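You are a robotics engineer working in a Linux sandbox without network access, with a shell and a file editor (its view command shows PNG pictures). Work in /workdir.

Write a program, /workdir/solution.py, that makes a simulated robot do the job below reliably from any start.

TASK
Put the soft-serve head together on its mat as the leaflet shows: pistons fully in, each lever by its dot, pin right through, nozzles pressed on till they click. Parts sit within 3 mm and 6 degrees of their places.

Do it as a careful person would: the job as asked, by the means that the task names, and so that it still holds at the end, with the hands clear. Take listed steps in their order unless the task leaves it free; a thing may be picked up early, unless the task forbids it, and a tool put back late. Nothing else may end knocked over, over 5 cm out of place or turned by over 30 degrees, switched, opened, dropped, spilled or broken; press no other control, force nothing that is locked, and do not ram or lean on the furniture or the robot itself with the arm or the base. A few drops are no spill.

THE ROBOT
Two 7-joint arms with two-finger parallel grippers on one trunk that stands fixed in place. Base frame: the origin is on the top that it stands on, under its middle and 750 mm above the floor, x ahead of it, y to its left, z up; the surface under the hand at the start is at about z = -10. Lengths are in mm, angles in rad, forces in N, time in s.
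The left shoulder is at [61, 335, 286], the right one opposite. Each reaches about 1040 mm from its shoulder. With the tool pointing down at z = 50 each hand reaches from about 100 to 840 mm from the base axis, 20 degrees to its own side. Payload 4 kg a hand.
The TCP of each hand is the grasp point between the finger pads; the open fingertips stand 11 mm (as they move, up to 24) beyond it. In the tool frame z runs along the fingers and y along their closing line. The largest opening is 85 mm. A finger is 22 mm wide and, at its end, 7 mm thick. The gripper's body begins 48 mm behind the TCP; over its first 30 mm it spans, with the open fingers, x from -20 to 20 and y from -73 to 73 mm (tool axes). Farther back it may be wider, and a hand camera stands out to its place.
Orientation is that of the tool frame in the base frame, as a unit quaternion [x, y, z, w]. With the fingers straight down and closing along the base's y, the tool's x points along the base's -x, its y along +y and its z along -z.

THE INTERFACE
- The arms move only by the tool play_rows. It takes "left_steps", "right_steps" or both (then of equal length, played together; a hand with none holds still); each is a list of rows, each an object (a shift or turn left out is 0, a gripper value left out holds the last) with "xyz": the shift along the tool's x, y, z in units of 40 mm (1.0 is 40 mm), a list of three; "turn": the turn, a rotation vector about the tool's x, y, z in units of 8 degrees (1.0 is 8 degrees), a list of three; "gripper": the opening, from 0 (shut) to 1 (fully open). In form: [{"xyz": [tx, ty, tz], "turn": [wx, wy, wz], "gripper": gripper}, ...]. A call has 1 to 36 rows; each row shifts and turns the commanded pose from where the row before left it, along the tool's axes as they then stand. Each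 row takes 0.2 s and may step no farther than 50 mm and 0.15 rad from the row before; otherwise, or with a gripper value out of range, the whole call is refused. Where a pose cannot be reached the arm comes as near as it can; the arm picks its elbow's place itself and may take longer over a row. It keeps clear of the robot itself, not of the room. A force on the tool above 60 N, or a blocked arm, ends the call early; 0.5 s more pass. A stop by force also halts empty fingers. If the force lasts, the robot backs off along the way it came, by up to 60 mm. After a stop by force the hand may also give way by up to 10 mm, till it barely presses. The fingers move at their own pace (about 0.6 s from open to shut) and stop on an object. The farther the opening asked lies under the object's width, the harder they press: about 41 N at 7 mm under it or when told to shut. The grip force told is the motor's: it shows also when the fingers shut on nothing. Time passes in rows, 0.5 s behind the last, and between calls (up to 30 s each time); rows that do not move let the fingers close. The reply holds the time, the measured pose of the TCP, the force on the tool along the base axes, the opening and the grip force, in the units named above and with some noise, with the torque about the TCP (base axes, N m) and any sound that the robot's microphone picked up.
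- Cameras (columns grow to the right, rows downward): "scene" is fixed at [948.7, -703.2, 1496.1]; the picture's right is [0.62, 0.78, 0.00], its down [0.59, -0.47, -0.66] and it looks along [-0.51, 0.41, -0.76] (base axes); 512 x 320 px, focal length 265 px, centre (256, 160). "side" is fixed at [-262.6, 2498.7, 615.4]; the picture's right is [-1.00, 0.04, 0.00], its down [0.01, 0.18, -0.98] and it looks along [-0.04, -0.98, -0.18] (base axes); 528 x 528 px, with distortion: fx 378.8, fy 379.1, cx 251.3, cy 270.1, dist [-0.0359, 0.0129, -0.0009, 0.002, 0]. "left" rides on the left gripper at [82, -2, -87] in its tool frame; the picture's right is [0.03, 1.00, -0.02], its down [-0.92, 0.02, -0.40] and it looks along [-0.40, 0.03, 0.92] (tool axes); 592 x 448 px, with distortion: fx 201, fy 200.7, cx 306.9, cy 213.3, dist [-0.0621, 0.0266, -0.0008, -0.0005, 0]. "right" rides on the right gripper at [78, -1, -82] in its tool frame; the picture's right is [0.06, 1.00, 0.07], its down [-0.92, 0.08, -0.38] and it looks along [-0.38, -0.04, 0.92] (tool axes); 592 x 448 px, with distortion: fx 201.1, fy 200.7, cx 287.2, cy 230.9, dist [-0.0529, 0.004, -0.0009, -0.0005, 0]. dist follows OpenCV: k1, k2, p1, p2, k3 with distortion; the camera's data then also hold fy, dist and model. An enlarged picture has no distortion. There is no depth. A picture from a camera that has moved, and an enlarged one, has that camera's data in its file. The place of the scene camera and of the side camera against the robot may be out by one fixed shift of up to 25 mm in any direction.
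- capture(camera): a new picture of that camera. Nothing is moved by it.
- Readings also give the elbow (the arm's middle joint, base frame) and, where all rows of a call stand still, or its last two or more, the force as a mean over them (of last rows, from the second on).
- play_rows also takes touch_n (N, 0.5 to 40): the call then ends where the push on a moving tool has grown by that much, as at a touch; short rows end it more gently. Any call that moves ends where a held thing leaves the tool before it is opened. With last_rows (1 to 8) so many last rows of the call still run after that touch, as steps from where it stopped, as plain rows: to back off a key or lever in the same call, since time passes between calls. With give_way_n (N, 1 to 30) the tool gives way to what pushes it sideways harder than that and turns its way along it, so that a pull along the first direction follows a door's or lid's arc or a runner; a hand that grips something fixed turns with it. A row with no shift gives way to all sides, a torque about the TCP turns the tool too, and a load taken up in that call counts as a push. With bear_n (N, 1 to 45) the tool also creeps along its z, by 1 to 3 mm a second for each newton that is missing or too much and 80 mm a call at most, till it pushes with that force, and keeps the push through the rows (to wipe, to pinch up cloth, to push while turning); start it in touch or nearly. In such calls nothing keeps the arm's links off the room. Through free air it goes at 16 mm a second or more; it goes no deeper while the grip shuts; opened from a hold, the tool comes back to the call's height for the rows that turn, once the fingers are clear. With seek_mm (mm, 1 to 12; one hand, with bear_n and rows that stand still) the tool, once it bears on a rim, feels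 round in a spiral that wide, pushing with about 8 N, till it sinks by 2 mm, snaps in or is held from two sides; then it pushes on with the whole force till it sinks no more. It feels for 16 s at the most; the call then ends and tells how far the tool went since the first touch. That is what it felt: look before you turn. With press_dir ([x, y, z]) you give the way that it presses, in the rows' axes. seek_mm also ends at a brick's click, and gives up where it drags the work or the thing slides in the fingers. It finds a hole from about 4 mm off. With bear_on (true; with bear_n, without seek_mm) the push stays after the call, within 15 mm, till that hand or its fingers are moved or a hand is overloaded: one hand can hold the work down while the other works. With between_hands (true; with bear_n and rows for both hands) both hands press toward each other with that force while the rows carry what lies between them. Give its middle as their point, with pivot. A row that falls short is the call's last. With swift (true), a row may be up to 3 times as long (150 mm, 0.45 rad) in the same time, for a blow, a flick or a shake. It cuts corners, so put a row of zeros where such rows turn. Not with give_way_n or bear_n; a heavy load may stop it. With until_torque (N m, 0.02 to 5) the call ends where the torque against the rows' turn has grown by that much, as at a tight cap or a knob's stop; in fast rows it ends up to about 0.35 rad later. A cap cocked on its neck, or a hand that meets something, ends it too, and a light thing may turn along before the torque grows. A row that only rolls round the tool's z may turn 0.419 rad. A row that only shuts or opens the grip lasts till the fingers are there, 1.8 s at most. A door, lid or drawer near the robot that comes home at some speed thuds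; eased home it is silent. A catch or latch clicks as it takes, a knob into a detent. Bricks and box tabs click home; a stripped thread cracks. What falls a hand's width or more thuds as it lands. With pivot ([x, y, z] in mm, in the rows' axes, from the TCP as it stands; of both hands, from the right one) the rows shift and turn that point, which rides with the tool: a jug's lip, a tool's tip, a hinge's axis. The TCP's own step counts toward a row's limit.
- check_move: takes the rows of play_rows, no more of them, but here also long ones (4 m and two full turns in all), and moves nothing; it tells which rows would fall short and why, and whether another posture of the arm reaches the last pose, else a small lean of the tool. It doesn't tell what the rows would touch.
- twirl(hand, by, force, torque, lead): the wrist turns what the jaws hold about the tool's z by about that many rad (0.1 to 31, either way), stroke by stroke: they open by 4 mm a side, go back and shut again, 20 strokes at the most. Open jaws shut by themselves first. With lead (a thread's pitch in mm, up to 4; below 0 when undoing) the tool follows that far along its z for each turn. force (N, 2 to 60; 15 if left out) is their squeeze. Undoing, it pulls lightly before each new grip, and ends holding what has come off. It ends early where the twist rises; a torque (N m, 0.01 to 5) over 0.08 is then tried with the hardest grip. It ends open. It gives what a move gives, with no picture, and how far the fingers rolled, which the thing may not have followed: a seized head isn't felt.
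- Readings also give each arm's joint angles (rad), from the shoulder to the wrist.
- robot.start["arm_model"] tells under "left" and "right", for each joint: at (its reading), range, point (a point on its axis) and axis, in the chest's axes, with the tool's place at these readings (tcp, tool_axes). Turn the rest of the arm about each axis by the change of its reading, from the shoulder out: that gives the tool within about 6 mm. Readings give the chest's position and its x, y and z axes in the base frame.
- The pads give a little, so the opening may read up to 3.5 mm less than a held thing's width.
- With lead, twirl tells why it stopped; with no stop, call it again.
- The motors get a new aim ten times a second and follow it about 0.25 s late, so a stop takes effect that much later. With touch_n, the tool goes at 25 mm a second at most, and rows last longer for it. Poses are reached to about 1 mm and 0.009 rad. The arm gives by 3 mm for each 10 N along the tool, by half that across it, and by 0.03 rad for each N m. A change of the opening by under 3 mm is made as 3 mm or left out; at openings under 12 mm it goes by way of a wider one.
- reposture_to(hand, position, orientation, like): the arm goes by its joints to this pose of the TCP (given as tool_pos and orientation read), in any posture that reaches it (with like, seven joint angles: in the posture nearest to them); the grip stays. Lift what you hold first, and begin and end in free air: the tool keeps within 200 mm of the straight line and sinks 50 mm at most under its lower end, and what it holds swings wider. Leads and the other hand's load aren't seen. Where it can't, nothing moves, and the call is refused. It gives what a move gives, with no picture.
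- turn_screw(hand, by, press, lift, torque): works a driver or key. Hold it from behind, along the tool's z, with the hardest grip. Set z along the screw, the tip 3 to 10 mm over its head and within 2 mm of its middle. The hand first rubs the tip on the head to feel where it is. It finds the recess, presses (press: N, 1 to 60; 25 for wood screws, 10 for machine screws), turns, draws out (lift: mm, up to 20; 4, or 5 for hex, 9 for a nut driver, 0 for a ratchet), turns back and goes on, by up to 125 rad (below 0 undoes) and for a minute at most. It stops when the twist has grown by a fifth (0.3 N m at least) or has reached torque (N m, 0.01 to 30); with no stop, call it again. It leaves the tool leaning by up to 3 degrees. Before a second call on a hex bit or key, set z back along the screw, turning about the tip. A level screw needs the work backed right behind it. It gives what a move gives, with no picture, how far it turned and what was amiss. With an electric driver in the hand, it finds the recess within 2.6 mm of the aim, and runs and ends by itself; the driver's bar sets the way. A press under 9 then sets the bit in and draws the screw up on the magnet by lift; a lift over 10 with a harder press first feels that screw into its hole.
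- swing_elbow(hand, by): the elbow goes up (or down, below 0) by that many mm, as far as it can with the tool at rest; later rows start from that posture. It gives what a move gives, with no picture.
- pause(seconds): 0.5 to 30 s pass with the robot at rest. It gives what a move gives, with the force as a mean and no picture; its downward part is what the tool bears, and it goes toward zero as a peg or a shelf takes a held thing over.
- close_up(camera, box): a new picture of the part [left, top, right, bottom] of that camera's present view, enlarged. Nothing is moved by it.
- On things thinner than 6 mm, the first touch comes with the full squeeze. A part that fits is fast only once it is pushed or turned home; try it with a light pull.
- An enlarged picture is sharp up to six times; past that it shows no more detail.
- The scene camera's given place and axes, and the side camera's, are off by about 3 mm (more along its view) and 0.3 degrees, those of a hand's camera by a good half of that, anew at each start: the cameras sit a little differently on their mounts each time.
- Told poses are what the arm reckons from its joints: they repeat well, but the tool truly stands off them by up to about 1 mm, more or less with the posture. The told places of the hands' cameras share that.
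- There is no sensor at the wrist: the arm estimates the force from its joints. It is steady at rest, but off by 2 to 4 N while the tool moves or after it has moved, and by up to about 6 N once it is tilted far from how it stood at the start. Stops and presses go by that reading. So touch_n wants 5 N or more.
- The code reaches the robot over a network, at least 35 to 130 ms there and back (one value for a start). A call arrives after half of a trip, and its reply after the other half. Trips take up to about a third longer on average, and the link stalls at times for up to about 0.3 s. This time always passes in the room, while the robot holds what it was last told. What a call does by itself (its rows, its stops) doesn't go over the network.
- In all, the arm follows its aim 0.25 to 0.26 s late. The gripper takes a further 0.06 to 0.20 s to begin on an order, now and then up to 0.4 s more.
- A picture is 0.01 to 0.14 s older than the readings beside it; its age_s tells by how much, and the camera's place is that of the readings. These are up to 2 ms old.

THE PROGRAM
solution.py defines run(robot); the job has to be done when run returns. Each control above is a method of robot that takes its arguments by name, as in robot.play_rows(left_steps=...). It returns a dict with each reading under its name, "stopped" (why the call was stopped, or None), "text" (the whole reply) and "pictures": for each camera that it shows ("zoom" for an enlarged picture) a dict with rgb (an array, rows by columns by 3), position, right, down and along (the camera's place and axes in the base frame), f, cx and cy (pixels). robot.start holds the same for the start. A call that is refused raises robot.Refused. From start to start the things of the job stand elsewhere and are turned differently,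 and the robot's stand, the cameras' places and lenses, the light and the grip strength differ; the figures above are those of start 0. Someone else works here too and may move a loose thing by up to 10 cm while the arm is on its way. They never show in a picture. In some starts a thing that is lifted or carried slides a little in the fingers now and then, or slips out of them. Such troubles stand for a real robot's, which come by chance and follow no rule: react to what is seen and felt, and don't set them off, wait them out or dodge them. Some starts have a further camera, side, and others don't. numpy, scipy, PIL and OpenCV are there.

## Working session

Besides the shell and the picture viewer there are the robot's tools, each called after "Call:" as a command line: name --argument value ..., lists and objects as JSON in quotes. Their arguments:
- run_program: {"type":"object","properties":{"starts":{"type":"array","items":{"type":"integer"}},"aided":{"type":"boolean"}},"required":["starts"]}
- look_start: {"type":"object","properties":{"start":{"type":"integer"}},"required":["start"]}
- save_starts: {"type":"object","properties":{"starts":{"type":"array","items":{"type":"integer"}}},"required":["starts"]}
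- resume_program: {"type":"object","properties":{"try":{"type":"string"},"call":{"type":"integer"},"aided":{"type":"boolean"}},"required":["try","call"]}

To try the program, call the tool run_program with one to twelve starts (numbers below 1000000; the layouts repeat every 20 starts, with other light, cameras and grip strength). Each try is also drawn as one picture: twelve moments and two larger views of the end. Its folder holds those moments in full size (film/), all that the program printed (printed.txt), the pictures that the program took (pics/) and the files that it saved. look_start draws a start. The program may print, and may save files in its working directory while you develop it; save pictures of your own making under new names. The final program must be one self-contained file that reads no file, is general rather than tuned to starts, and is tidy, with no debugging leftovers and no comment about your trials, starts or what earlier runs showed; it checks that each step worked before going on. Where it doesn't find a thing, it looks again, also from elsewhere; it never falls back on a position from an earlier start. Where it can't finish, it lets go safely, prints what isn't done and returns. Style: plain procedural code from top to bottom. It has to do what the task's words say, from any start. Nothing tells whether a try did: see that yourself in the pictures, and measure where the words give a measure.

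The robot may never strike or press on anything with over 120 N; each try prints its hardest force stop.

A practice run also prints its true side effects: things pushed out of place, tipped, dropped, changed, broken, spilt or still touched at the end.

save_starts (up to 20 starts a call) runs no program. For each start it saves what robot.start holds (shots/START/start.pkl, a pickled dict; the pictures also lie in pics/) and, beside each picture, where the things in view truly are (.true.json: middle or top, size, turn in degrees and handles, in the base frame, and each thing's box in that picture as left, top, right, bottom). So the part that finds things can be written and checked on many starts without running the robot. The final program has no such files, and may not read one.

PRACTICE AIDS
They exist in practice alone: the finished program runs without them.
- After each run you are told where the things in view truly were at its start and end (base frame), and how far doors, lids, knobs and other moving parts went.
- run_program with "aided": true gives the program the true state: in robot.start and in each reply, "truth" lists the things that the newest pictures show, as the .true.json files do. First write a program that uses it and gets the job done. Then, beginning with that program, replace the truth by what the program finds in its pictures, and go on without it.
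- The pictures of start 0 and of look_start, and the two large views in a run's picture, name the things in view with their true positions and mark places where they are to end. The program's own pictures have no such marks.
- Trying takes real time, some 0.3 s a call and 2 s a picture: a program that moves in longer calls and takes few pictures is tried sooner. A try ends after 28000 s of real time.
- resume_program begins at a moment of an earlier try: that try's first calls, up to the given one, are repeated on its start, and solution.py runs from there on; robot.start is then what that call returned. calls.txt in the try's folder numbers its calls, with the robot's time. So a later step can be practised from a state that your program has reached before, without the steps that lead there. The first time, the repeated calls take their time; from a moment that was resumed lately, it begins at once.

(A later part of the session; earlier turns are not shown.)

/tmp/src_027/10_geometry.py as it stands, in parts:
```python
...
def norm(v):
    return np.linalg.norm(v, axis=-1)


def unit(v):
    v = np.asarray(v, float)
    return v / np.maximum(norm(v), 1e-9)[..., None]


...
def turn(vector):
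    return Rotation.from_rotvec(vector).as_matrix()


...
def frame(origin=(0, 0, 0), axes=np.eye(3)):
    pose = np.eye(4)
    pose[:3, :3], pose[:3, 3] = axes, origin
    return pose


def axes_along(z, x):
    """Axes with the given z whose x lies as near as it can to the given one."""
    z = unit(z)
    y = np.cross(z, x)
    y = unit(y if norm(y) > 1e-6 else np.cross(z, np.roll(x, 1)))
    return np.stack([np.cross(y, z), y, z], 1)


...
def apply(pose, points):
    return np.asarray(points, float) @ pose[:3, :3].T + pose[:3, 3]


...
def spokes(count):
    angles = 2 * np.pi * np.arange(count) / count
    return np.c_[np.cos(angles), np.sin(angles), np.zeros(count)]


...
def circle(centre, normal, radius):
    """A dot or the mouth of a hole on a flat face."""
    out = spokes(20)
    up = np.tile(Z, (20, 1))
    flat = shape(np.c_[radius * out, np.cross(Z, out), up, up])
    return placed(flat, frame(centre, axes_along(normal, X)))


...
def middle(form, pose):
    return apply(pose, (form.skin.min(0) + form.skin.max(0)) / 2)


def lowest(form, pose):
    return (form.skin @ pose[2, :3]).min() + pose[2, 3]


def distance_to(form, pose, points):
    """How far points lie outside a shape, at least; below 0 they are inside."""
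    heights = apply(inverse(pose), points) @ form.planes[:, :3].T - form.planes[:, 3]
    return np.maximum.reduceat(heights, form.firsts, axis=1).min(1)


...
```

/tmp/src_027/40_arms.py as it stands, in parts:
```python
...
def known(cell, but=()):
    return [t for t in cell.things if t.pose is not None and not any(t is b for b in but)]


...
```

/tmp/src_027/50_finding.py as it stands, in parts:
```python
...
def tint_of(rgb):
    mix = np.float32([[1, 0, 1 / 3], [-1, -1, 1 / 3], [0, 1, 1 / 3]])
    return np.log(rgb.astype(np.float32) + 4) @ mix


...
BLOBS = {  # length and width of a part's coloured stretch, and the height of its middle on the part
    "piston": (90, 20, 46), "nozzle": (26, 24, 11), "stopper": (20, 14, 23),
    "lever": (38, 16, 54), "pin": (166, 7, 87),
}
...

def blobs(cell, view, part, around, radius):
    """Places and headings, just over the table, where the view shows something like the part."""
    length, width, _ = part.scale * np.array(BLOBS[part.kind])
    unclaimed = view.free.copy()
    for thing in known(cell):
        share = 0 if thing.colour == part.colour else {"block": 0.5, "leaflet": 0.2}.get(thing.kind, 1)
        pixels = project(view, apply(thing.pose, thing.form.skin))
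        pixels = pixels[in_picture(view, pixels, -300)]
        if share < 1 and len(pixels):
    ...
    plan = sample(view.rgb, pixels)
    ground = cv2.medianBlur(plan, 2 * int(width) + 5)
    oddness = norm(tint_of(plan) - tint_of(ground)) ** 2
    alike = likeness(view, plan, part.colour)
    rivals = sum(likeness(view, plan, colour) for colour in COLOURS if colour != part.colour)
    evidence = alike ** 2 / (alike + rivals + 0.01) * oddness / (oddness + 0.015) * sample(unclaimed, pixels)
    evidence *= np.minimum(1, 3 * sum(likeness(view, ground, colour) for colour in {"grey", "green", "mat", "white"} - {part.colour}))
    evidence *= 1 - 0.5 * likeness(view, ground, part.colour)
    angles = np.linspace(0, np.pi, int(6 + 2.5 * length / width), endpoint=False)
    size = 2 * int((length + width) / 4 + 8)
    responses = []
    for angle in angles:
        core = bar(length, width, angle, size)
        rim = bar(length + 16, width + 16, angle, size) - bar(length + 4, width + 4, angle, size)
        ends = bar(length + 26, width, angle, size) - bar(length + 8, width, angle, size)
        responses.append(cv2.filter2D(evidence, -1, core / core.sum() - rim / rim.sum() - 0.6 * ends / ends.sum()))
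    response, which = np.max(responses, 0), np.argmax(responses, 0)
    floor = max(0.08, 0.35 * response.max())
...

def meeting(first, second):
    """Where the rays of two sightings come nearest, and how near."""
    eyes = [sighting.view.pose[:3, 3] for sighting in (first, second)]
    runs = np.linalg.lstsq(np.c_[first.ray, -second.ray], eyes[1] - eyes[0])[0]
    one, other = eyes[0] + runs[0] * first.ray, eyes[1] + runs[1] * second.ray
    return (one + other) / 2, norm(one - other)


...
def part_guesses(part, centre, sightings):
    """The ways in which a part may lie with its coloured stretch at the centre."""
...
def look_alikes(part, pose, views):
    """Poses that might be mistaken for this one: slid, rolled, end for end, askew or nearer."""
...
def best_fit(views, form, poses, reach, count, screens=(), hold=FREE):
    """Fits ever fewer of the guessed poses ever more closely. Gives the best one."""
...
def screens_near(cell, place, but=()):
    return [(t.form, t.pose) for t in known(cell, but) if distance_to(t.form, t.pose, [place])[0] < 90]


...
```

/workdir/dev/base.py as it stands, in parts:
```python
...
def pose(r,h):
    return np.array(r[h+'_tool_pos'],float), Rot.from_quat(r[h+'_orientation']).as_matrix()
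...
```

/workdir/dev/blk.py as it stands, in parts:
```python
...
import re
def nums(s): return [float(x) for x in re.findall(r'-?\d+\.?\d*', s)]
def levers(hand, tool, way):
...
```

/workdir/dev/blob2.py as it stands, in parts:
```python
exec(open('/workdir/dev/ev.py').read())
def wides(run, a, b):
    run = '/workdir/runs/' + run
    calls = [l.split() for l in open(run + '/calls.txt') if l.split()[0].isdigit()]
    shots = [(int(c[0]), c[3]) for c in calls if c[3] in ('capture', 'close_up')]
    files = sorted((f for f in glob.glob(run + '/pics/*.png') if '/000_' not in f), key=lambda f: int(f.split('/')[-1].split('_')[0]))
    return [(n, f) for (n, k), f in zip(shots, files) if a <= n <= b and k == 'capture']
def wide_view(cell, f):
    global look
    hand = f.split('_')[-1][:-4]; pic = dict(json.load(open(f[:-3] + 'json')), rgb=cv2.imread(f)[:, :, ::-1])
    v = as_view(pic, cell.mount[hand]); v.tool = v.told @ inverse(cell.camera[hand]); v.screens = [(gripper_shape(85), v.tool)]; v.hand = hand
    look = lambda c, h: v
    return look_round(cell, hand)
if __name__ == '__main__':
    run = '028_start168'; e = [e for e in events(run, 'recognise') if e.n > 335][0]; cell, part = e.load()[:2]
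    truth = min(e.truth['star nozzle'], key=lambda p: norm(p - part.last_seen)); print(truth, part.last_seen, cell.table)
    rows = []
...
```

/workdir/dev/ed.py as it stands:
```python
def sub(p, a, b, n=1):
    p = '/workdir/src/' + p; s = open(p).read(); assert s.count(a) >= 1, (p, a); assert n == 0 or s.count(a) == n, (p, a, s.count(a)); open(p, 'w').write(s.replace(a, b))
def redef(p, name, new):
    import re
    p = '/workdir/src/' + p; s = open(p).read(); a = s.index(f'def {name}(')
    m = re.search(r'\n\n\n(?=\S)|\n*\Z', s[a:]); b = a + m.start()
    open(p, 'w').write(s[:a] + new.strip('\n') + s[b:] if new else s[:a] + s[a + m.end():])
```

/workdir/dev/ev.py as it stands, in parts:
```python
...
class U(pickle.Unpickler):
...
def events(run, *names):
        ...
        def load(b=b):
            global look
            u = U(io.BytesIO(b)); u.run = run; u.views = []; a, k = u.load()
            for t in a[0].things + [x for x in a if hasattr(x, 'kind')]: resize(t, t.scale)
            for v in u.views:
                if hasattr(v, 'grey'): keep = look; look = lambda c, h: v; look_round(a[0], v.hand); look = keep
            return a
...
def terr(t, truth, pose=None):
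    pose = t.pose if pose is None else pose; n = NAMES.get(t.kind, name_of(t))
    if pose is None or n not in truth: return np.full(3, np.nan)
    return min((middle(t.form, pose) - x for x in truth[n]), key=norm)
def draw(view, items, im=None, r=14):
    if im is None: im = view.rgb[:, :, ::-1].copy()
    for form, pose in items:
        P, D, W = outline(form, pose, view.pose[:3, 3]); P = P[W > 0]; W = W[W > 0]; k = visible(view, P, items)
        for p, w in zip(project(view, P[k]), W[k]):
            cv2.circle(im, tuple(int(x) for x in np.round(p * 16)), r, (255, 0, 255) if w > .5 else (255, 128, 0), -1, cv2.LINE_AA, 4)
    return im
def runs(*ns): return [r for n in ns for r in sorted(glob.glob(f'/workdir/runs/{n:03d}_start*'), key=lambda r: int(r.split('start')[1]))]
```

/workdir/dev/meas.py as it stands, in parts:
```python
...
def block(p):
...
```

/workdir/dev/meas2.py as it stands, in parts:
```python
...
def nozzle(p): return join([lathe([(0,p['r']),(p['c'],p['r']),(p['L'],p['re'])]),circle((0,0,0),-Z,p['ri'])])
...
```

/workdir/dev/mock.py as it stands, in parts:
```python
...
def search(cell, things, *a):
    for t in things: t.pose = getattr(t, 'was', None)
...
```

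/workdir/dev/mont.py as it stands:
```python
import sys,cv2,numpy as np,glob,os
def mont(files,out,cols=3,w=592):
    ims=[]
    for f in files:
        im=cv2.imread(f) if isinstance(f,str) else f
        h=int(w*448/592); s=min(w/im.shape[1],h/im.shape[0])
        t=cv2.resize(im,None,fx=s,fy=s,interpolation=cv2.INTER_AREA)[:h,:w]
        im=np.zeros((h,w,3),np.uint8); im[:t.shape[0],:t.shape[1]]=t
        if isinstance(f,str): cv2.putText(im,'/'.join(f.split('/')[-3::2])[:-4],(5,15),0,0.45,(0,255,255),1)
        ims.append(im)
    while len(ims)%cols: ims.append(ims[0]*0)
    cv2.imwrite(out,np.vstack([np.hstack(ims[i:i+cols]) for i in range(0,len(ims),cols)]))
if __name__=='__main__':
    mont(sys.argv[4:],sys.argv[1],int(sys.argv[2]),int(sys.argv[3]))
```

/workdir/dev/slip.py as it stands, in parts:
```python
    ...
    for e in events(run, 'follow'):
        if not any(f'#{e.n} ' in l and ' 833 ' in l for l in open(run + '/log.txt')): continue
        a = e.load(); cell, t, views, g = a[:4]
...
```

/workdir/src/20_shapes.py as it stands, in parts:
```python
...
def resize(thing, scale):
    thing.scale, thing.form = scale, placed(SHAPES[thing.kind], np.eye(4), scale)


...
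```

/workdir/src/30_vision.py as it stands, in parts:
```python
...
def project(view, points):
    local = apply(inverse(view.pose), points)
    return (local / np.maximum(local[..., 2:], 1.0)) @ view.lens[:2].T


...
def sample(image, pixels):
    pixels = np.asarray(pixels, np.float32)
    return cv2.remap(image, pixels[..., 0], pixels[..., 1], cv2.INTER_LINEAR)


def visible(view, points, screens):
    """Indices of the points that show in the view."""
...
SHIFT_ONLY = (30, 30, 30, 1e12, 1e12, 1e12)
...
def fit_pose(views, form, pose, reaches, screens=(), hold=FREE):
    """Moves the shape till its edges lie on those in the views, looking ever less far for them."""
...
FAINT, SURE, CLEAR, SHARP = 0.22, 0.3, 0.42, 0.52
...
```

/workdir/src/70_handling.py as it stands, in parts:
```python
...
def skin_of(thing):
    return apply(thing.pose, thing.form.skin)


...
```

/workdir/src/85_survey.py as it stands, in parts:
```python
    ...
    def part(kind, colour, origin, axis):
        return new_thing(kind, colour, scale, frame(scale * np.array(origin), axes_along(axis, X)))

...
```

View /workdir/v/a.jpg

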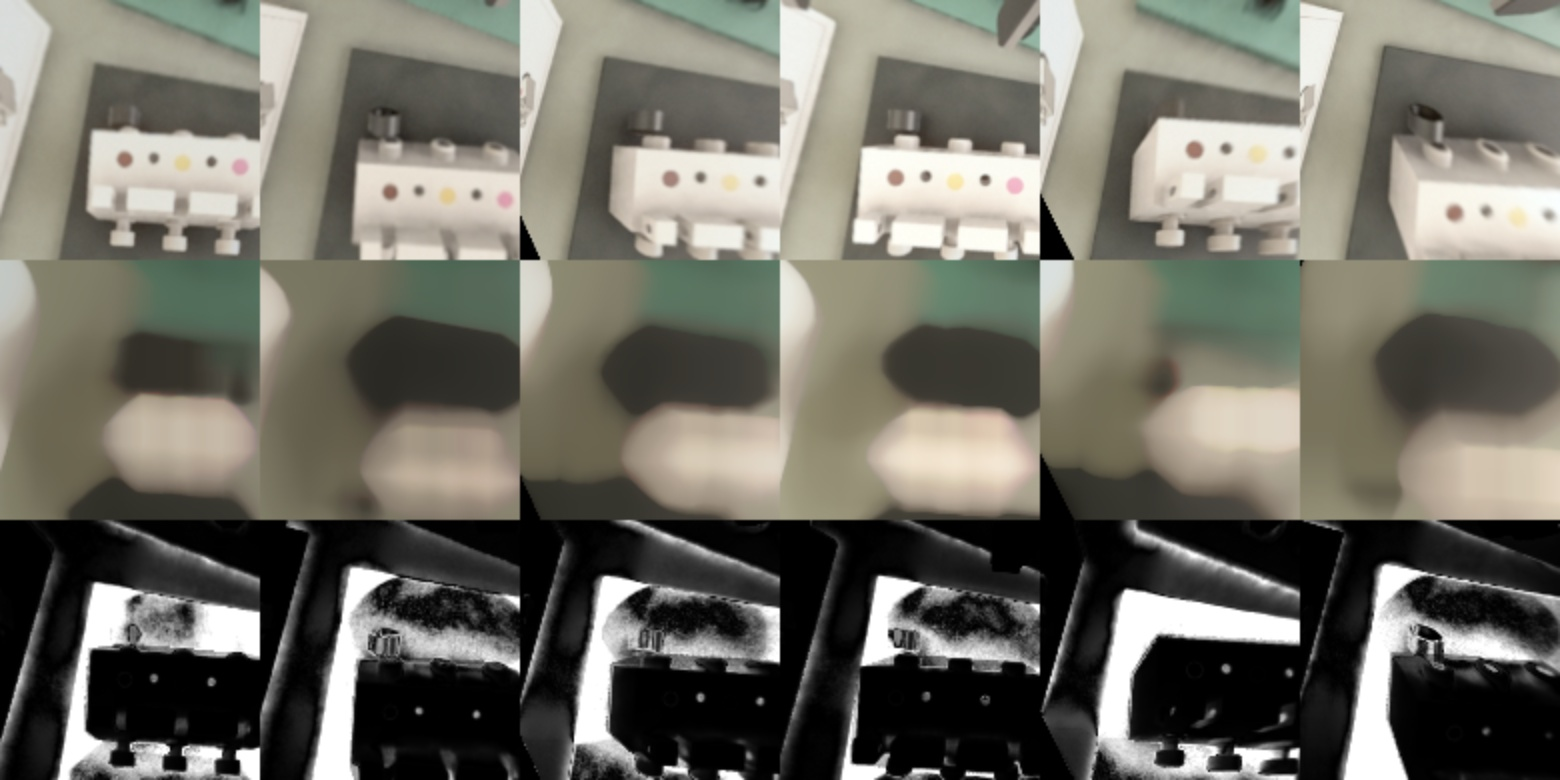

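```bash
cd /workdir && cat > dev/blob3.py <<'EOF'
__name__ = 'x'; exec(open('/workdir/dev/blob2.py').read())
import inspect, re
src = open('/workdir/src/50_finding.py').read(); src = src[src.index('def blobs'):src.index('def meeting')]
def variant(code):
    g = dict(globals()); exec(src.replace('    angles = np.linspace', code + '\n    angles = np.linspace'), g); return g['blobs']
V = {'old': '',
 'a': '''    streaks = cv2.blur(np.abs(tint_of(plan) - tint_of(cv2.medianBlur(plan, 9)))[..., 2] * alike, (5, 5))
    evidence = (evidence + 0.5 * alike * sample(unclaimed, pixels)) * (0.15 + np.minimum(streaks / 0.1, 1) ** 2)''',
 'b': '''    streaks = cv2.blur(np.abs(tint_of(plan) - tint_of(cv2.medianBlur(plan, 9)))[..., 2] * alike, (5, 5))
    evidence *= 0.3 + 1.5 * np.minimum(streaks / 0.1, 1) ** 2''',
 'c': '''    streaks = cv2.blur(np.abs(tint_of(plan) - tint_of(cv2.medianBlur(plan, 11)))[..., 2], (5, 5))
    evidence *= np.clip(streaks / 0.08, 0.5, 1.3) ** 2''',
 'd': '''    streaks = cv2.blur(np.abs(tint_of(plan) - tint_of(cv2.medianBlur(plan, 7)))[..., 2], (7, 7))
    evidence *= np.clip(streaks / 0.05, 0.5, 1.3) ** 2''',
 'e': '''    streaks = cv2.blur(np.abs(tint_of(plan) - tint_of(cv2.medianBlur(plan, 15)))[..., 2], (3, 3))
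    evidence *= np.clip(streaks / 0.1, 0.5, 1.3) ** 2''',
}
V = {k: variant(c) for k, c in V.items()}
def ranks(cell, v, part, around, truths):
    out = []
    for k, f in V.items():
        al = list(itertools.islice(f(cell, v, part, around, 330), 20))
        r = []
        for t in truths:
            d = np.array([norm(np.cross(unit(p - v.pose[:3, 3]), t - v.pose[:3, 3])) for p, _ in al] + [0]); i = np.flatnonzero(d < 10)[0]; r.append(i if i < len(al) else 99)
        out.append(r)
    return np.array(out)
run = '028_start168'; e = [e for e in events(run, 'recognise') if e.n > 335][0]; cell, part = e.load()[:2]
truth = min(e.truth['star nozzle'], key=lambda p: norm(p - part.last_seen))
print(np.hstack([ranks(cell, wide_view(cell, f), part, part.last_seen, [truth]) for n, f in wides(run, 330, 500)]))
R = []
for run in runs(27, 28):
    ev = [e for e in events(run, 'recognise') if e.n < 120]
    e = next(e for e in ev if e.load()[1].kind == 'nozzle'); cell, part = e.load()[:2]
    for n, f in [w for w in wides(run.split('/')[-1], 0, e.n)][-2:]:
        R.append(ranks(cell, wide_view(cell, f), part, part.last_seen, e.truth['star nozzle']))
R = np.hstack(R); print(list(V), (R < 3).mean(1), (R < 5).mean(1), (R < 9).mean(1))
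EOF
time python dev/blob3.py
```

```text
[[99 99 99 99 99 99 99 99 99 99 99 99 99 99 99 99]
 [99  7  3 99 99 99  2 99 99 99  2 99 99 99 99 99]
 [99 99 99 99 99 99 99 99 99 99  8 99 99 99  8 99]
 [99 99 99 99 99 99 99 99 99 99  9 99 99 99 99 99]
 [99 99 99 99 99 99 99 99 99 99  7 99 99 99 99 99]
 [99 99 99 99 99 99 99 99 99 99 99 99 99 99 99 99]]
['old', 'a', 'b', 'c', 'd', 'e'] [0.97 0.92 0.9  0.97 0.95 0.97] [0.97 0.96 0.96 0.97 0.97 0.97] [0.97 0.96 0.96 0.97 0.97 0.97]
real	0m49.201s
user	0m55.387s
sys	0m0.891s
```

```bash
cd /workdir && cat > dev/blob4.py <<'EOF'
__name__ = 'x'; exec(open('/workdir/dev/blob2.py').read())
run = '028_start168'; e = [e for e in events(run, 'recognise') if e.n > 335][0]; cell, part = e.load()[:2]
truth = min(e.truth['star nozzle'], key=lambda p: norm(p - part.last_seen))
rows = []
for n, f in wides(run, 330, 370):
    v = wide_view(cell, f); g = blobs(cell, v, part, part.last_seen, 330); first = next(g); L = dict(g.gi_frame.f_locals)
    s = np.s_[100:230, 100:230]; g3 = lambda x: np.repeat((np.clip(x, 0, 1) * 255).astype(np.uint8)[..., None], 3, 2)
    plan = L['plan']; k = cv2.getStructuringElement(cv2.MORPH_ELLIPSE, (9, 9))
    shade = cv2.blur(tint_of(plan)[..., 2], (2, 2))
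    closed = cv2.morphologyEx(shade, cv2.MORPH_CLOSE, k)
    dips = np.minimum((closed - shade) / 0.2, 1) ** 2 * (closed < v.grey[2] - 0.45) * sample(L['unclaimed'], L['pixels'])
    print(n, np.percentile(shade[s], [1, 20, 30]) - v.grey[2])
    rows.append(np.vstack([(255 * (plan[s][..., ::-1] / 255) ** .6).astype(np.uint8), g3(dips[s]), g3(3 * cv2.blur(dips, (13, 13))[s])]))
cv2.imwrite('/workdir/v/a.jpg', cv2.resize(np.hstack(rows), None, fx=2, fy=2))
EOF
python dev/blob4.py
```

```text
333 [-1.49 -1.   -0.4 ]
338 [-1.61 -0.99 -0.45]
344 [-1.8  -0.95 -0.62]
349 [-1.4  -0.85 -0.25]
355 [-3.63 -0.94 -0.51]
365 [-1.51 -0.82 -0.6 ]
```

View /workdir/v/a.jpg

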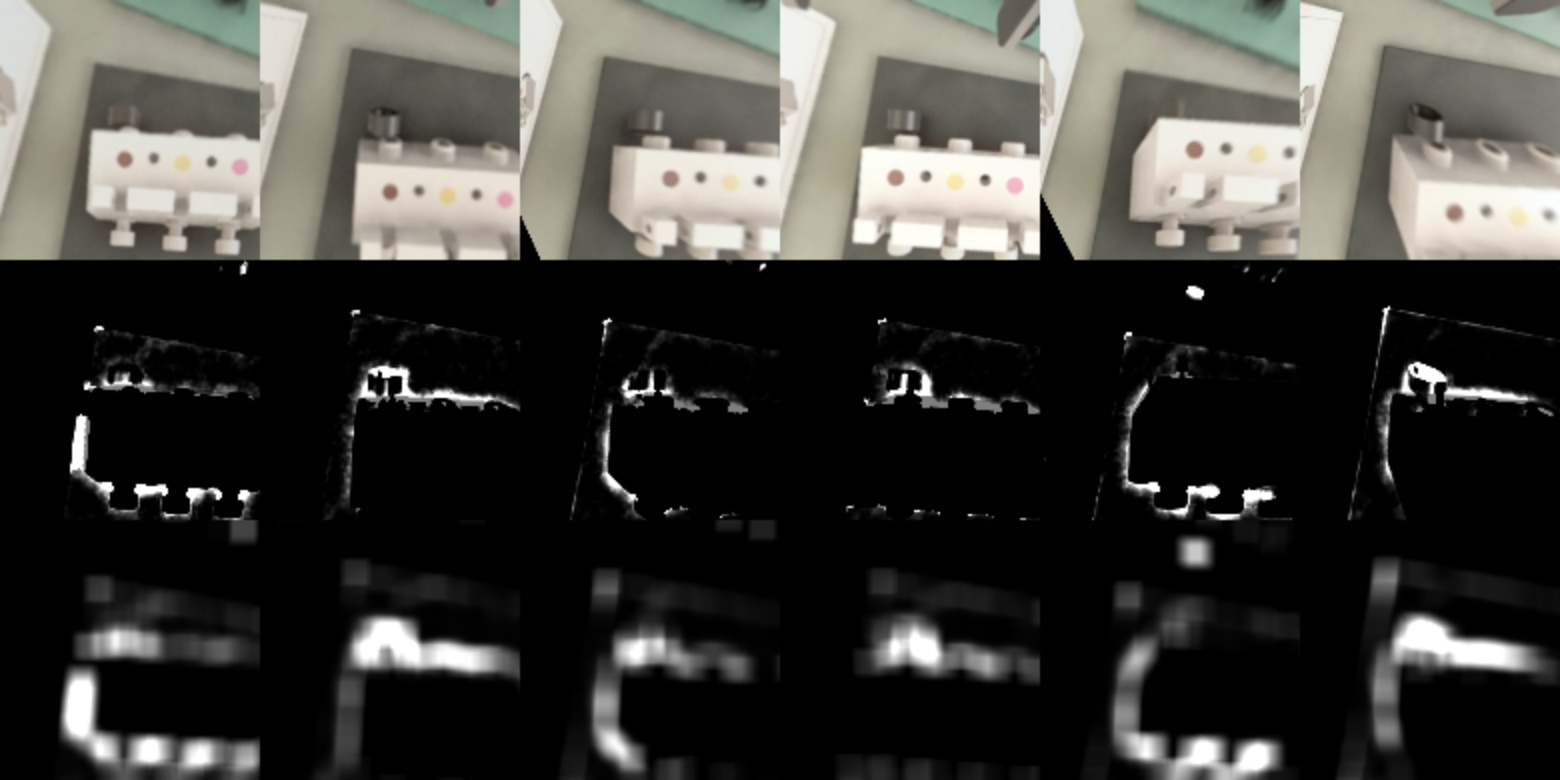

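```bash
cd /workdir && python - <<'EOF'
s = open('dev/blob3.py').read()
a, b = s.index("V = {'old'"), s.index("V = {k: variant")
new = '''def gloss(plan, view, free, k=9, sat=0.2, top=0.0, blur=7):
    shade, disc = cv2.blur(tint_of(plan)[..., 2] - view.grey[2], (2, 2)), cv2.getStructuringElement(cv2.MORPH_ELLIPSE, (k, k))
    closed, opened = (cv2.morphologyEx(shade, way, disc) for way in (cv2.MORPH_CLOSE, cv2.MORPH_OPEN))
    dips, lights = (cv2.blur(np.minimum(step / sat, 1) ** 2 * (closed < top) * (opened < -0.6) * free, (blur, blur)) for step in (closed - shade, shade - opened))
    return np.sqrt(np.abs(dips * lights))
T = "    evidence = 0.5 * evidence + 2 * gloss(plan, view, sample(unclaimed, pixels), %s)"
V = {'old': '', **{p: T % p for p in ('9', '9, 0.3', '9, 0.2, -0.3', '7, 0.2, -0.2', '11, 0.25, -0.2', '9, 0.2, -0.2, 11', '9, 0.15, -0.2, 5')}}
'''
open('dev/blob3.py', 'w').write(s[:a] + new + s[b:])
EOF
time python dev/blob3.py
```

```text
[[99 99 99 99 99 99 99 99 99 99 99 99 99 99 99 99]
 [ 4  6 99  0 99  6  3 99  1 99  3 99  0 99  1 99]
 [99 99 99  0 99 99 99 99  0 99  3  2  0 99  1 99]
 [ 2  6 99  0 99  3  2 99  0 99  3 99  0 99  0 99]
 [99  1  1  0 99 99  1 99  0 99  2 99  0 99  1 99]
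 [ 2  6 99  0 99  4  2  7  1 99  4 99  0 99  1 99]
 [99 99 99  1 99 99 99 99  1 99  3 99  0 99  1 99]
 [ 1  6  3  0 99  3  2 99  0 99  3 99  0 99  1 99]]
['old', '9', '9, 0.3', '9, 0.2, -0.3', '7, 0.2, -0.2', '11, 0.25, -0.2', '9, 0.2, -0.2, 11', '9, 0.15, -0.2, 5'] [0.97 0.72 0.66 0.85 0.81 0.83 0.84 0.8 ] [0.97 0.84 0.84 0.95 0.94 0.94 0.95 0.93] [0.97 0.97 0.97 0.97 0.97 0.97 0.97 0.97]
real	1m8.306s
user	1m14.952s
sys	0m0.885s
```

```bash
cd /workdir && cat > /tmp/e.py <<'EOF'
exec(open('/workdir/dev/ed.py').read())
sub('50_finding.py', '''def blobs(cell, view, part, around, radius):''', '''def gloss(view, rgb):
    """Where dark and light streaks lie together in the dark: all that shows of a black part on the mat."""
    shade = cv2.blur(tint_of(rgb)[..., 2] - view.grey[2], (2, 2))
    disc = cv2.getStructuringElement(cv2.MORPH_ELLIPSE, (9, 9))
    upper, lower = (cv2.morphologyEx(shade, way, disc) for way in (cv2.MORPH_CLOSE, cv2.MORPH_OPEN))
    darks, lights = (cv2.blur(np.minimum(step / 0.16, 1) ** 2 * (upper < -0.25) * (lower < -0.6), (5, 5))
                     for step in (upper - shade, shade - lower))
    return np.sqrt(np.abs(darks * lights))


def blobs(cell, view, part, around, radius):''')
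sub('50_finding.py', '''    angles = np.linspace(0, np.pi, int(6''', '''    if part.colour == "black":
        by_block = norm(grid - cell.block.pose[:3, 3]) < 165
        evidence += by_block * (2 * gloss(view, plan) * sample(unclaimed, pixels) - 0.5 * evidence)
    angles = np.linspace(0, np.pi, int(6''')
redef('50_finding.py', 'recognise', '''def star_votes(nozzle, pose, views, screens):
    """How many views show the white star on the tip of a nozzle so placed, less those that should and don't."""
    centre, body = (apply(pose, nozzle.scale * (radius * spokes(12) + z * Z)) for z, radius in ((23, 2), (20, 12)))
    votes = 0
    for view in views:
        if unit(view.pose[:3, 3] - centre[0]) @ pose[:3, 2] > 0.4 and len(visible(view, centre, screens)) == 12:
            star, dark = np.median(sample(view.rgb, project(view, np.array([centre, body]))), (1, 2))
            votes += 1 if star > 2 * dark + 10 else -1
    return votes


def is_possible(cell, part, pose):
    """Whether a part so placed would be out of the table, the block and the leaflet."""
    core = apply(pose, part.scale * BLOBS[part.kind][2] * Z)
    return lowest(part.form, pose) > cell.table - 6 and all(
        distance_to(t.form, t.pose, [core])[0] > BLOBS[part.kind][1] / 2 - 4 - 10 * (part.kind == "pin")
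        for t in known(cell) if t.kind in ("block", "leaflet"))


def recognise(cell, part, sightings):
    """Gives the part its pose if two sightings show it."""
    centre = meeting(*sightings)[0]
    views, screens = [s.view for s in sightings], screens_near(cell, centre)
    pose = best_fit(views, part.form, part_guesses(part, centre, sightings), 5, 48, screens)
    for reach in (4, 3):
        pose = best_fit(views, part.form, look_alikes(part, pose, views), reach, 16, screens)
    if part.kind == "nozzle":
        reverse = fit_pose(views, part.form, pose @ frame(18 * part.scale * Z, turn(np.pi * X)), (3, 2, 1), screens)
        pose = max(pose, reverse, key=lambda either: star_votes(part, either, views, screens))
    refits = [fit_pose([view], part.form, pose, (1.5, 1), hold=SHIFT_ONLY) for view in views]
    score = min(edge_score([view], part.form, refit, 0.8, screens) for view, refit in zip(views, refits))
    if score > SURE and is_possible(cell, part, pose):
        part.pose = pose
''')
EOF
python /tmp/e.py; cat > dev/rec2.py <<'EOF'
"""replay of recognise for a kind: K=nozzle rec2.py runs"""
exec(open('/workdir/dev/ev.py').read())
K = os.environ.get('K', 'nozzle'); sc = collections.deque([0], 2); _es = edge_score
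def edge_score(*a): sc.append(_es(*a)); return sc[-1]
vs = []; _sv = star_votes
def star_votes(*a): vs.append(_sv(*a)); return vs[-1]
for run in runs(*map(int, sys.argv[1:])):
    out = []
    for e in events(run, 'recognise')[:140]:
        if not any(f'#{e.n} ' in l and 'recognise ' + K in l for l in open(run + '/log.txt')): continue
        cell, t, ss = e.load()
        if t.kind != K: continue
        vs.clear(); recognise(cell, t, ss)
        if t.pose is not None: out.append(f'{min(sc):.2f}/e{norm(terr(t, e.truth)):.1f}/{vs}' + (f'#{e.n}' if e.n > 130 else ''))
        elif min(sc) > 0.28: out.append(f'({min(sc):.2f})')
    print(run[-12:], *out, flush=True)
EOF
time (python dev/rec2.py 28 > /tmp/a.txt & python dev/rec2.py 27 24 > /tmp/b.txt; wait); cat /tmp/a.txt /tmp/b.txt
```

```text
028_start161 0.59/e0.5/[0, 0] 0.60/e1.0/[0, 0] 0.55/e0.8/[0, -1]
028_start162 0.63/e0.6/[0, 0] 0.58/e0.5/[0, 0] 0.38/e4.7/[-1, 0]
028_start163 0.65/e1.1/[0, 0] 0.63/e1.2/[0, 0] 0.37/e3.8/[-1, 0]
028_start164 0.64/e0.9/[0, 0] 0.39/e4.4/[-1, 0] 0.67/e0.5/[1, 0]
028_start166 0.60/e0.8/[0, 0] 0.61/e0.9/[0, 0] 0.60/e1.4/[0, -1]
028_start168 0.64/e0.6/[1, 0] 0.64/e1.6/[1, 0] 0.63/e0.9/[1, 0] 0.40/e3.2/[-2, 0]#267 (0.34) 0.32/e136.7/[0, 0]#385 (0.28) (0.29) (0.31) (0.29) (0.31) (0.32) 0.34/e87.0/[0, 0]#504 (0.29) (0.29) (0.29) 0.33/e96.8/[0, 0]#570 (0.28) (0.30) (0.32) (0.29)
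028_start170 0.56/e0.5/[0, 0] 0.55/e0.5/[0, 0] 0.59/e0.4/[1, 0]
028_start173 0.65/e1.4/[1, 0] 0.58/e1.2/[0, -1] 0.54/e1.5/[0, -1]
028_start174 0.64/e1.3/[1, 0] 0.34/e5.1/[-1, 0] 0.67/e1.2/[0, -1]
028_start176 0.59/e0.9/[0, 0] 0.54/e0.5/[0, 0] 0.35/e4.2/[-1, 0]
028_start177 0.65/e0.2/[0, 0] (0.30) (0.29) 0.35/e109.7/[0, 0]
028_start179 0.61/e1.8/[0, 0] 0.53/e0.9/[0, 0] 0.48/e1.4/[0, 0]
027_start140 0.38/e5.0/[-1, 0] 0.61/e0.4/[0, 0] 0.38/e4.4/[-1, 0] 0.68/e0.9/[0, 0]#216
027_start141 0.40/e1.3/[0, 0] 0.59/e1.3/[0, 0] 0.55/e1.2/[0, -1]
027_start145 0.41/e0.7/[0, 0] 0.39/e0.4/[0, 0] 0.45/e0.3/[0, 0]
027_start146 0.63/e1.3/[0, 0] 0.65/e1.0/[0, -1] 0.63/e0.5/[0, 0]
027_start147 0.54/e1.4/[0, 0] 0.57/e1.2/[0, 0] 0.31/e4.1/[-1, 0]
027_start148 0.37/e6.5/[-1, 0] 0.60/e2.9/[1, 0] 0.37/e7.6/[-1, 0]
027_start149 0.65/e0.6/[0, 0] 0.70/e1.0/[1, 0] 0.69/e0.6/[1, 0]
027_start150 0.60/e0.1/[0, 0] 0.54/e0.6/[0, 0] 0.37/e4.6/[-1, 0]
027_start151 0.63/e0.5/[0, 0] 0.65/e1.2/[1, 0] 0.40/e4.8/[-1, 0] 0.63/e0.7/[0, 0]#217
027_start152 0.61/e0.5/[1, 0] 0.58/e0.8/[0, 0] 0.57/e1.4/[1, 0]
027_start155 0.34/e3.8/[-1, 0] 0.31/e4.5/[-1, 0] 0.49/e1.5/[0, 0]
027_start158 0.42/e4.5/[-1, 0] 0.34/e3.5/[-1, 0] 0.36/e4.3/[-1, 0]
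024_start122 0.62/e1.9/[0, 0] 0.41/e5.0/[-1, 0] 0.59/e0.3/[0, 0]
024_start123 0.62/e1.1/[0, 0] 0.55/e1.3/[0, 0] 0.35/e5.2/[-1, 0]
024_start124 0.59/e1.3/[0, 0] 0.39/e3.9/[-1, 0] 0.41/e3.6/[-1, 0]
024_start130 0.65/e0.7/[0, 0] 0.64/e0.5/[0, 0] 0.41/e4.0/[-1, 0]
024_start131 0.63/e0.5/[0, 0] 0.67/e0.9/[1, 0] 0.70/e1.2/[1, 0]
024_start133 0.67/e0.4/[1, 0] 0.70/e0.7/[0, -1] 0.67/e0.8/[0, -1] 0.68/e0.5/[0, 0]#226
024_start134 0.64/e0.8/[0, -1] 0.34/e5.0/[-1, 0] 0.60/e0.9/[0, 0]
024_start135 0.40/e4.1/[-1, 0] 0.61/e0.9/[1, 0] 0.61/e1.7/[0, 0]
024_start136 0.61/e1.0/[0, 0] 0.42/e4.7/[-1, 0] 0.53/e1.4/[0, 0]
024_start137 0.37/e3.9/[-1, 0] 0.63/e0.5/[1, 0] 0.59/e0.3/[0, 0] 0.61/e1.2/[0, 0]#202
024_start139 0.61/e1.1/[0, 0] 0.62/e0.6/[0, 0] 0.56/e0.5/[0, 0]
real	4m49.341s
user	6m47.213s
sys	0m0.559s
```

```bash
cd /workdir && cat > dev/star.py <<'EOF'
exec(open('/workdir/dev/ev.py').read())
import re
def nums(s): return [float(x) for x in re.findall(r'-?\d+\.?\d*', s)]
out = []
for run in runs(28, 27, 24):
    L = [(int(re.search(r'#(\d+)', l)[1]), nums(l[l.index('<'):])) for l in open(run + '/log.txt') if 'recognise nozzle' in l and '<' in l]
    ev = events(run, 'recognise')
    for n, p in L:
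        if norm(np.array(p[9:12])) > 3: continue
        cell, t, ss = [e for e in ev if e.n == n][-1].load()
        true = frame(p[:3], axes_along(np.array(p[3:6]), np.array(p[6:9])))
        for ok, pose in ((1, true), (0, true @ frame(18 * t.scale * Z, turn(np.pi * X)))):
            centre, body = (apply(pose, t.scale * (radius * spokes(12) + z * Z)) for z, radius in ((23, 2), (20, 12)))
            for s in ss:
                view = s.view; c = unit(view.pose[:3, 3] - centre[0]) @ pose[:3, 2]
                if c > 0.3 and len(visible(view, centre, screens_near(cell, centre[0]))) == 12:
                    star, dark = np.median(sample(view.rgb, project(view, np.array([centre, body]))), (1, 2))
                    im = (255 * (view.rgb[:, :, ::-1] / 255.) ** 0.6).astype(np.uint8)
                    for q in project(view, np.vstack([centre[::3], body])): cv2.circle(im, tuple(np.int32(q)), 2, (255, 0, 255), -1)
                    px = project(view, apply(pose, t.form.skin)); h = int(np.ptp(px, axis=0).max() * 0.6)
                    out.append((ok, round(star / dark, 1), round(c, 2), int(star), cv2.resize(cv2.getRectSubPix(im, (2 * h, 2 * h), tuple(map(float, px.mean(0)))), (190, 190))))
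for ok in (1, 0):
    o = sorted((x for x in out if x[0] == ok), key=lambda x: x[1]); print(ok, len(o), [tuple(map(float, x[1:4])) for x in (o[::3] if ok else o[-12:])])
o = sorted((x for x in out if x[0]), key=lambda x: x[1])[:32:2]
cv2.imwrite('/workdir/v/a.jpg', np.vstack([np.hstack([x[4] for x in o[i:i + 8]]) for i in (0, 8)]))
EOF
python dev/star.py
```

```text
1 55 [(1.5, 0.4, 53.0), (1.7, 0.39, 80.0), (1.7, 0.31, 83.0), (1.8, 0.63, 68.0), (1.8, 0.61, 64.0), (1.9, 0.62, 108.0), (1.9, 0.38, 76.0), (1.9, 0.49, 70.0), (2.0, 0.46, 168.0), (2.0, 0.63, 97.0), (2.1, 0.48, 66.0), (2.2, 0.61, 99.0), (2.3, 0.58, 67.0), (2.4, 0.56, 91.0), (2.4, 0.62, 103.0), (2.4, 0.61, 94.0), (2.5, 0.51, 77.0), (2.6, 0.57, 127.0), (2.9, 0.5, 144.0)]
0 24 [(1.1, 0.36, 24.0), (1.1, 0.33, 17.0), (1.1, 0.38, 43.0), (1.1, 0.31, 29.0), (1.2, 0.48, 24.0), (1.2, 0.37, 54.0), (1.2, 0.38, 38.0), (1.5, 0.31, 28.0), (1.6, 0.37, 27.0), (1.7, 0.3, 61.0), (1.9, 0.4, 53.0), (2.2, 0.37, 49.0)]
```

View /workdir/v/a.jpg

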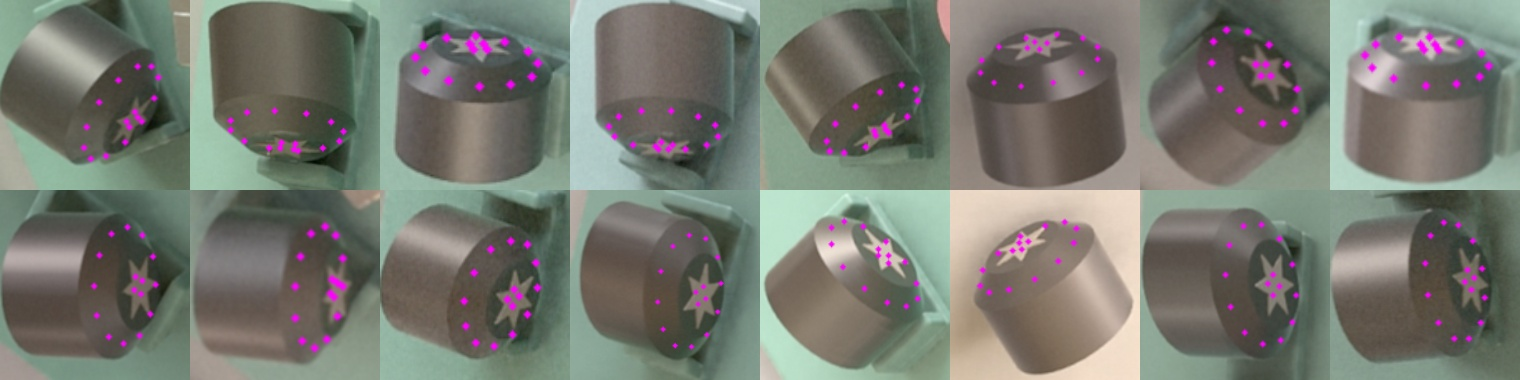

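```bash
cd /workdir && cat > /tmp/e.py <<'EOF'
exec(open('/workdir/dev/ed.py').read())
redef('50_finding.py', 'star_votes', '''def lacks_star(part, pose, view, screens):
    """Whether the view would look onto the tip of a nozzle so placed, and shows no white star there."""
    centre, cone = (apply(pose, part.scale * (radius * spokes(12) + z * Z)) for z, radius in ((23, 2), (20, 12)))
    if part.kind != "nozzle" or unit(view.pose[:3, 3] - centre[0]) @ pose[:3, 2] < 0.65:
        return False
    star, dark = np.median(sample(view.rgb, project(view, np.array([centre, cone]))), (1, 2))
    return star < 1.45 * dark and len(visible(view, centre, screens)) == len(centre)
''')
sub('50_finding.py', '''        pose = best_fit(views, part.form, look_alikes(part, pose, views), reach, 16, screens)
    if part.kind == "nozzle":
        reverse = fit_pose(views, part.form, pose @ frame(18 * part.scale * Z, turn(np.pi * X)), (3, 2, 1), screens)
        pose = max(pose, reverse, key=lambda either: star_votes(part, either, views, screens))
''', '''        guesses = [guess for guess in look_alikes(part, pose, views)
                   if not any(lacks_star(part, guess, view, screens) for view in views)]
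        pose = best_fit(views, part.form, guesses or [pose], reach, 16, screens)
''')
s = open('/workdir/dev/rec2.py').read()
s = s.replace('''vs = []; _sv = star_votes
def star_votes(*a): vs.append(_sv(*a)); return vs[-1]''', 'vs = []').replace('/{vs}', '').replace('[:140]', '[:int(os.environ.get("N", 140))]')
open('/workdir/dev/rec2.py', 'w').write(s)
EOF
python /tmp/e.py; cat > /tmp/t.py <<'EOF'
exec(open('/workdir/dev/ev.py').read())
ims = []
for run, n in (('028_start168', 267), ('028_start168', 385), ('028_start168', 504), ('028_start177', 0)):
    ev = events(run, 'recognise')
    if not n: n = [int(l.split('#')[1].split()[0]) for l in open(f'/workdir/runs/{run}/log.txt') if 'recognise nozzle' in l and '<' in l][1]
    e = [e for e in ev if e.n == n][-1]; cell, t, ss = e.load(); recognise(cell, t, ss)
    if t.pose is None: print(n, None); continue
    print(n, terr(t, e.truth), t.pose[:3, 2], [edge_score([s.view], t.form, t.pose, 0.8) for s in ss], middle(t.form, t.pose), [(x.kind, distance_to(x.form, x.pose, [middle(t.form, t.pose)])[0].round(), distance_to(x.form, x.pose, skin_of(t)).min().round()) for x in (cell.block, cell.leaflet)])
    ims += [draw(s.view, [(t.form, t.pose)], r=24) for s in ss]
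mont(ims, '/workdir/v/a.jpg', 4, 390)
EOF
python /tmp/t.py; grep 'recognise nozzle' runs/028_start177/log.txt | cut -c1-150 | head -20
```

```text
267 [1.07 3.54 3.63] [0.11 0.97 0.21] [np.float64(0.4468870525824897), np.float64(0.4027704088280981)] [ 429.07 -470.46   11.63] [('block', np.float64(381.0), np.float64(368.0)), ('leaflet', np.float64(276.0), np.float64(262.0))]
385 [ 67.3  114.43  32.58] [ 0.07 -0.99 -0.13] [np.float64(0.31865714491009167), np.float64(0.19566715247824876)] [493.3   15.43  50.58] [('block', np.float64(15.0), np.float64(2.0)), ('leaflet', np.float64(208.0), np.float64(192.0))]
504 [-41.3   75.79  10.57] [ 0.94  0.17 -0.29] [np.float64(0.3533964674016527), np.float64(0.2662587831905098)] [384.7  -23.21  28.57] [('block', np.float64(13.0), np.float64(-1.0)), ('leaflet', np.float64(96.0), np.float64(77.0))]
75 [-74.56 -64.36  -8.85] [ 0.99 -0.1   0.  ] [np.float64(0.3773224395121493), np.float64(0.36627709789028867)] [ 483.44 -124.36   16.15] [('block', np.float64(220.0), np.float64(205.0)), ('leaflet', np.float64(116.0), np.float64(102.0))]
 118.1 #54 c45 .  recognise nozzle 61% [46, 54] <[549.2 -66.4  25.2] z[ 0.82  0.57 -0.01] x[-0.26  0.4   0.88]> err[ 0.22 -0.1   0.06]
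 118.1 #55 c47 .  recognise nozzle 30% [47, 55] None 
 118.1 #56 c49 .  recognise nozzle 18% [47, 56] None 
 118.1 #58 c51 .  recognise nozzle 22% [47, 58] None 
 118.1 #59 c53 .  recognise nozzle 18% [47, 59] None 
 118.1 #60 c55 .  recognise nozzle 23% [46, 60] None 
 140.5 #67 c61 .  recognise nozzle 28% [55, 67] None 
 140.5 #67 c62 .  recognise nozzle 23% [47, 67] None 
 140.5 #68 c64 .  recognise nozzle 17% [57, 68] None 
 140.5 #69 c66 .  recognise nozzle 28% [57, 69] None 
 140.5 #70 c68 .  recognise nozzle 22% [58, 70] None 
 140.5 #71 c70 .  recognise nozzle 20% [60, 71] None 
 140.5 #71 c72 .  recognise nozzle 1% [56, 71] None 
 167.6 #75 c80 .  recognise nozzle 26% [55, 75] None 
 167.6 #75 c81 .  recognise nozzle 37% [67, 75] <[ 472.5 -123.2   16.1] z[ 0.99 -0.1   0.  ] x[-0.   -0.01  1.  ]> err[-74.56 -64.36  -8.85]
 167.6 #76 c83 .  recognise nozzle 16% [56, 76] None 
 167.6 #76 c85 .  recognise nozzle 14% [46, 76] None 
 167.6 #77 c87 .  recognise nozzle 17% [69, 77] None 
 167.6 #79 c88 .  recognise nozzle 23% [58, 79] None 
 167.6 #79 c90 .  recognise nozzle 26% [70, 79] None 
```

View /workdir/v/a.jpg

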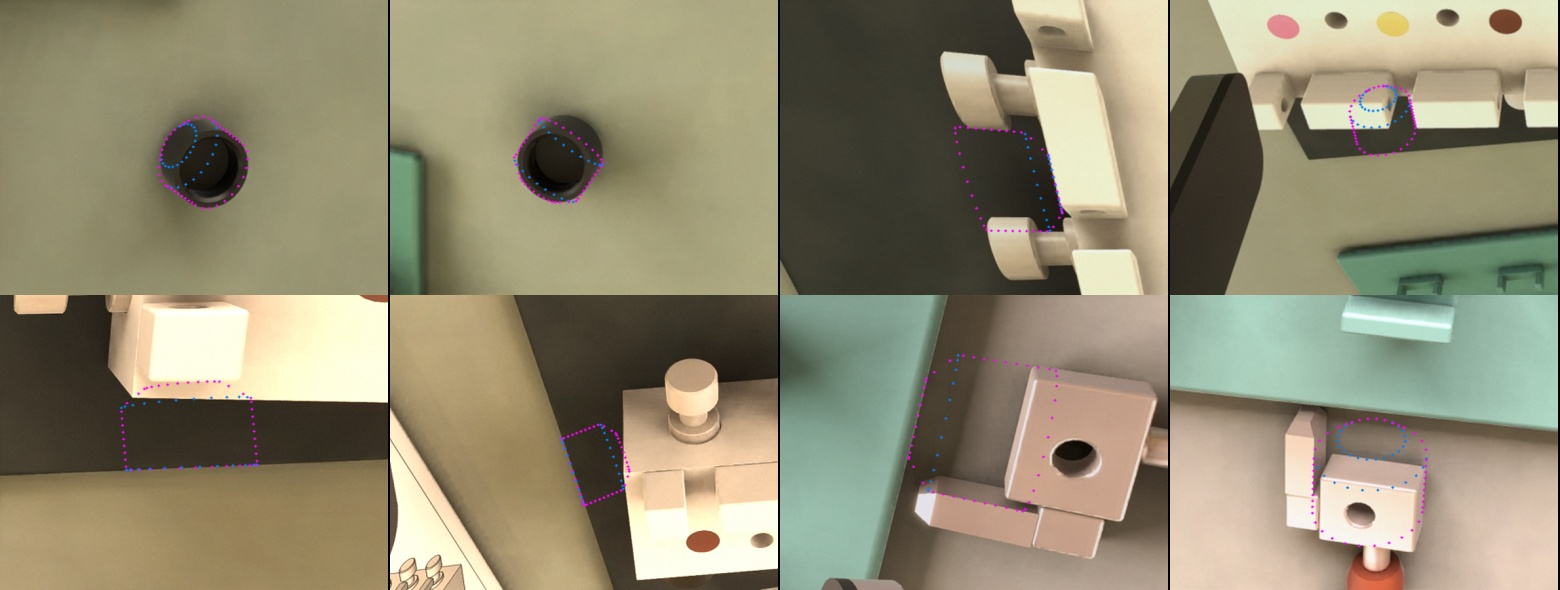

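```bash
cd /workdir && cat > /tmp/t.py <<'EOF'
exec(open('/workdir/dev/ev.py').read())
import re
def nums(s): return [float(x) for x in re.findall(r'-?\d+\.?\d*', s)]
D = collections.defaultdict(list)
for run in runs(*range(17, 29)):
    for l in open(run + '/log.txt'):
        if (m := re.search(r'recognise (?:\w+ )?(\w+) (\d+)% .*err\[(.*)\]', l)):
            D[m[1], norm(np.array(nums(m[3]))) < 8].append(int(m[2]))
for k in sorted(D): print(k, len(D[k]), sorted(D[k])[:14] if k[1] else sorted(D[k]))
e = [e for e in events('028_start168', 'recognise') if e.n == 267][-1]; cell, t, ss = e.load(); views = [s.view for s in ss]
c = min(e.truth['star nozzle'], key=lambda p: p[1]); print(c, meeting(*ss))
for ax in (Z, -Z):
    p = fit_pose(views, t.form, frame(c + 2.5 * Z, axes_along(ax, X)) @ frame(-9 * Z), (3, 2, 1, 1, .7))
    print(ax, terr(t, e.truth, p), p[:3, 2], [edge_score(views, t.form, p, r).round(2) for r in (5, 3, 1.5, 0.8)])
EOF
python /tmp/t.py
```

```text
('lever', np.True_) 170 [37, 37, 38, 41, 42, 42, 42, 43, 44, 44, 44, 44, 45, 45]
('nozzle', np.False_) 11 [30, 31, 32, 32, 33, 34, 35, 35, 36, 37, 37]
('nozzle', np.True_) 161 [32, 38, 40, 40, 48, 48, 48, 50, 50, 51, 52, 52, 52, 53]
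('pin', np.True_) 59 [31, 31, 31, 32, 32, 32, 32, 33, 33, 34, 34, 35, 35, 35]
('piston', np.True_) 196 [55, 61, 61, 61, 63, 63, 65, 65, 66, 66, 68, 68, 68, 69]
('stopper', np.False_) 1 [30]
('stopper', np.True_) 116 [37, 37, 38, 43, 44, 47, 48, 48, 49, 49, 49, 49, 50, 50]
[ 428. -474.    8.] (array([ 425.47, -474.51,   -4.51]), np.float64(7.010106806036989))
[0. 0. 1.] [0.61 0.42 4.79] [-0.01  0.    1.  ] [np.float64(0.74), np.float64(0.73), np.float64(0.71), np.float64(0.67)]
[-0. -0. -1.] [0.64 0.4  0.  ] [ 0.01 -0.   -1.  ] [np.float64(0.73), np.float64(0.73), np.float64(0.68), np.float64(0.63)]
```

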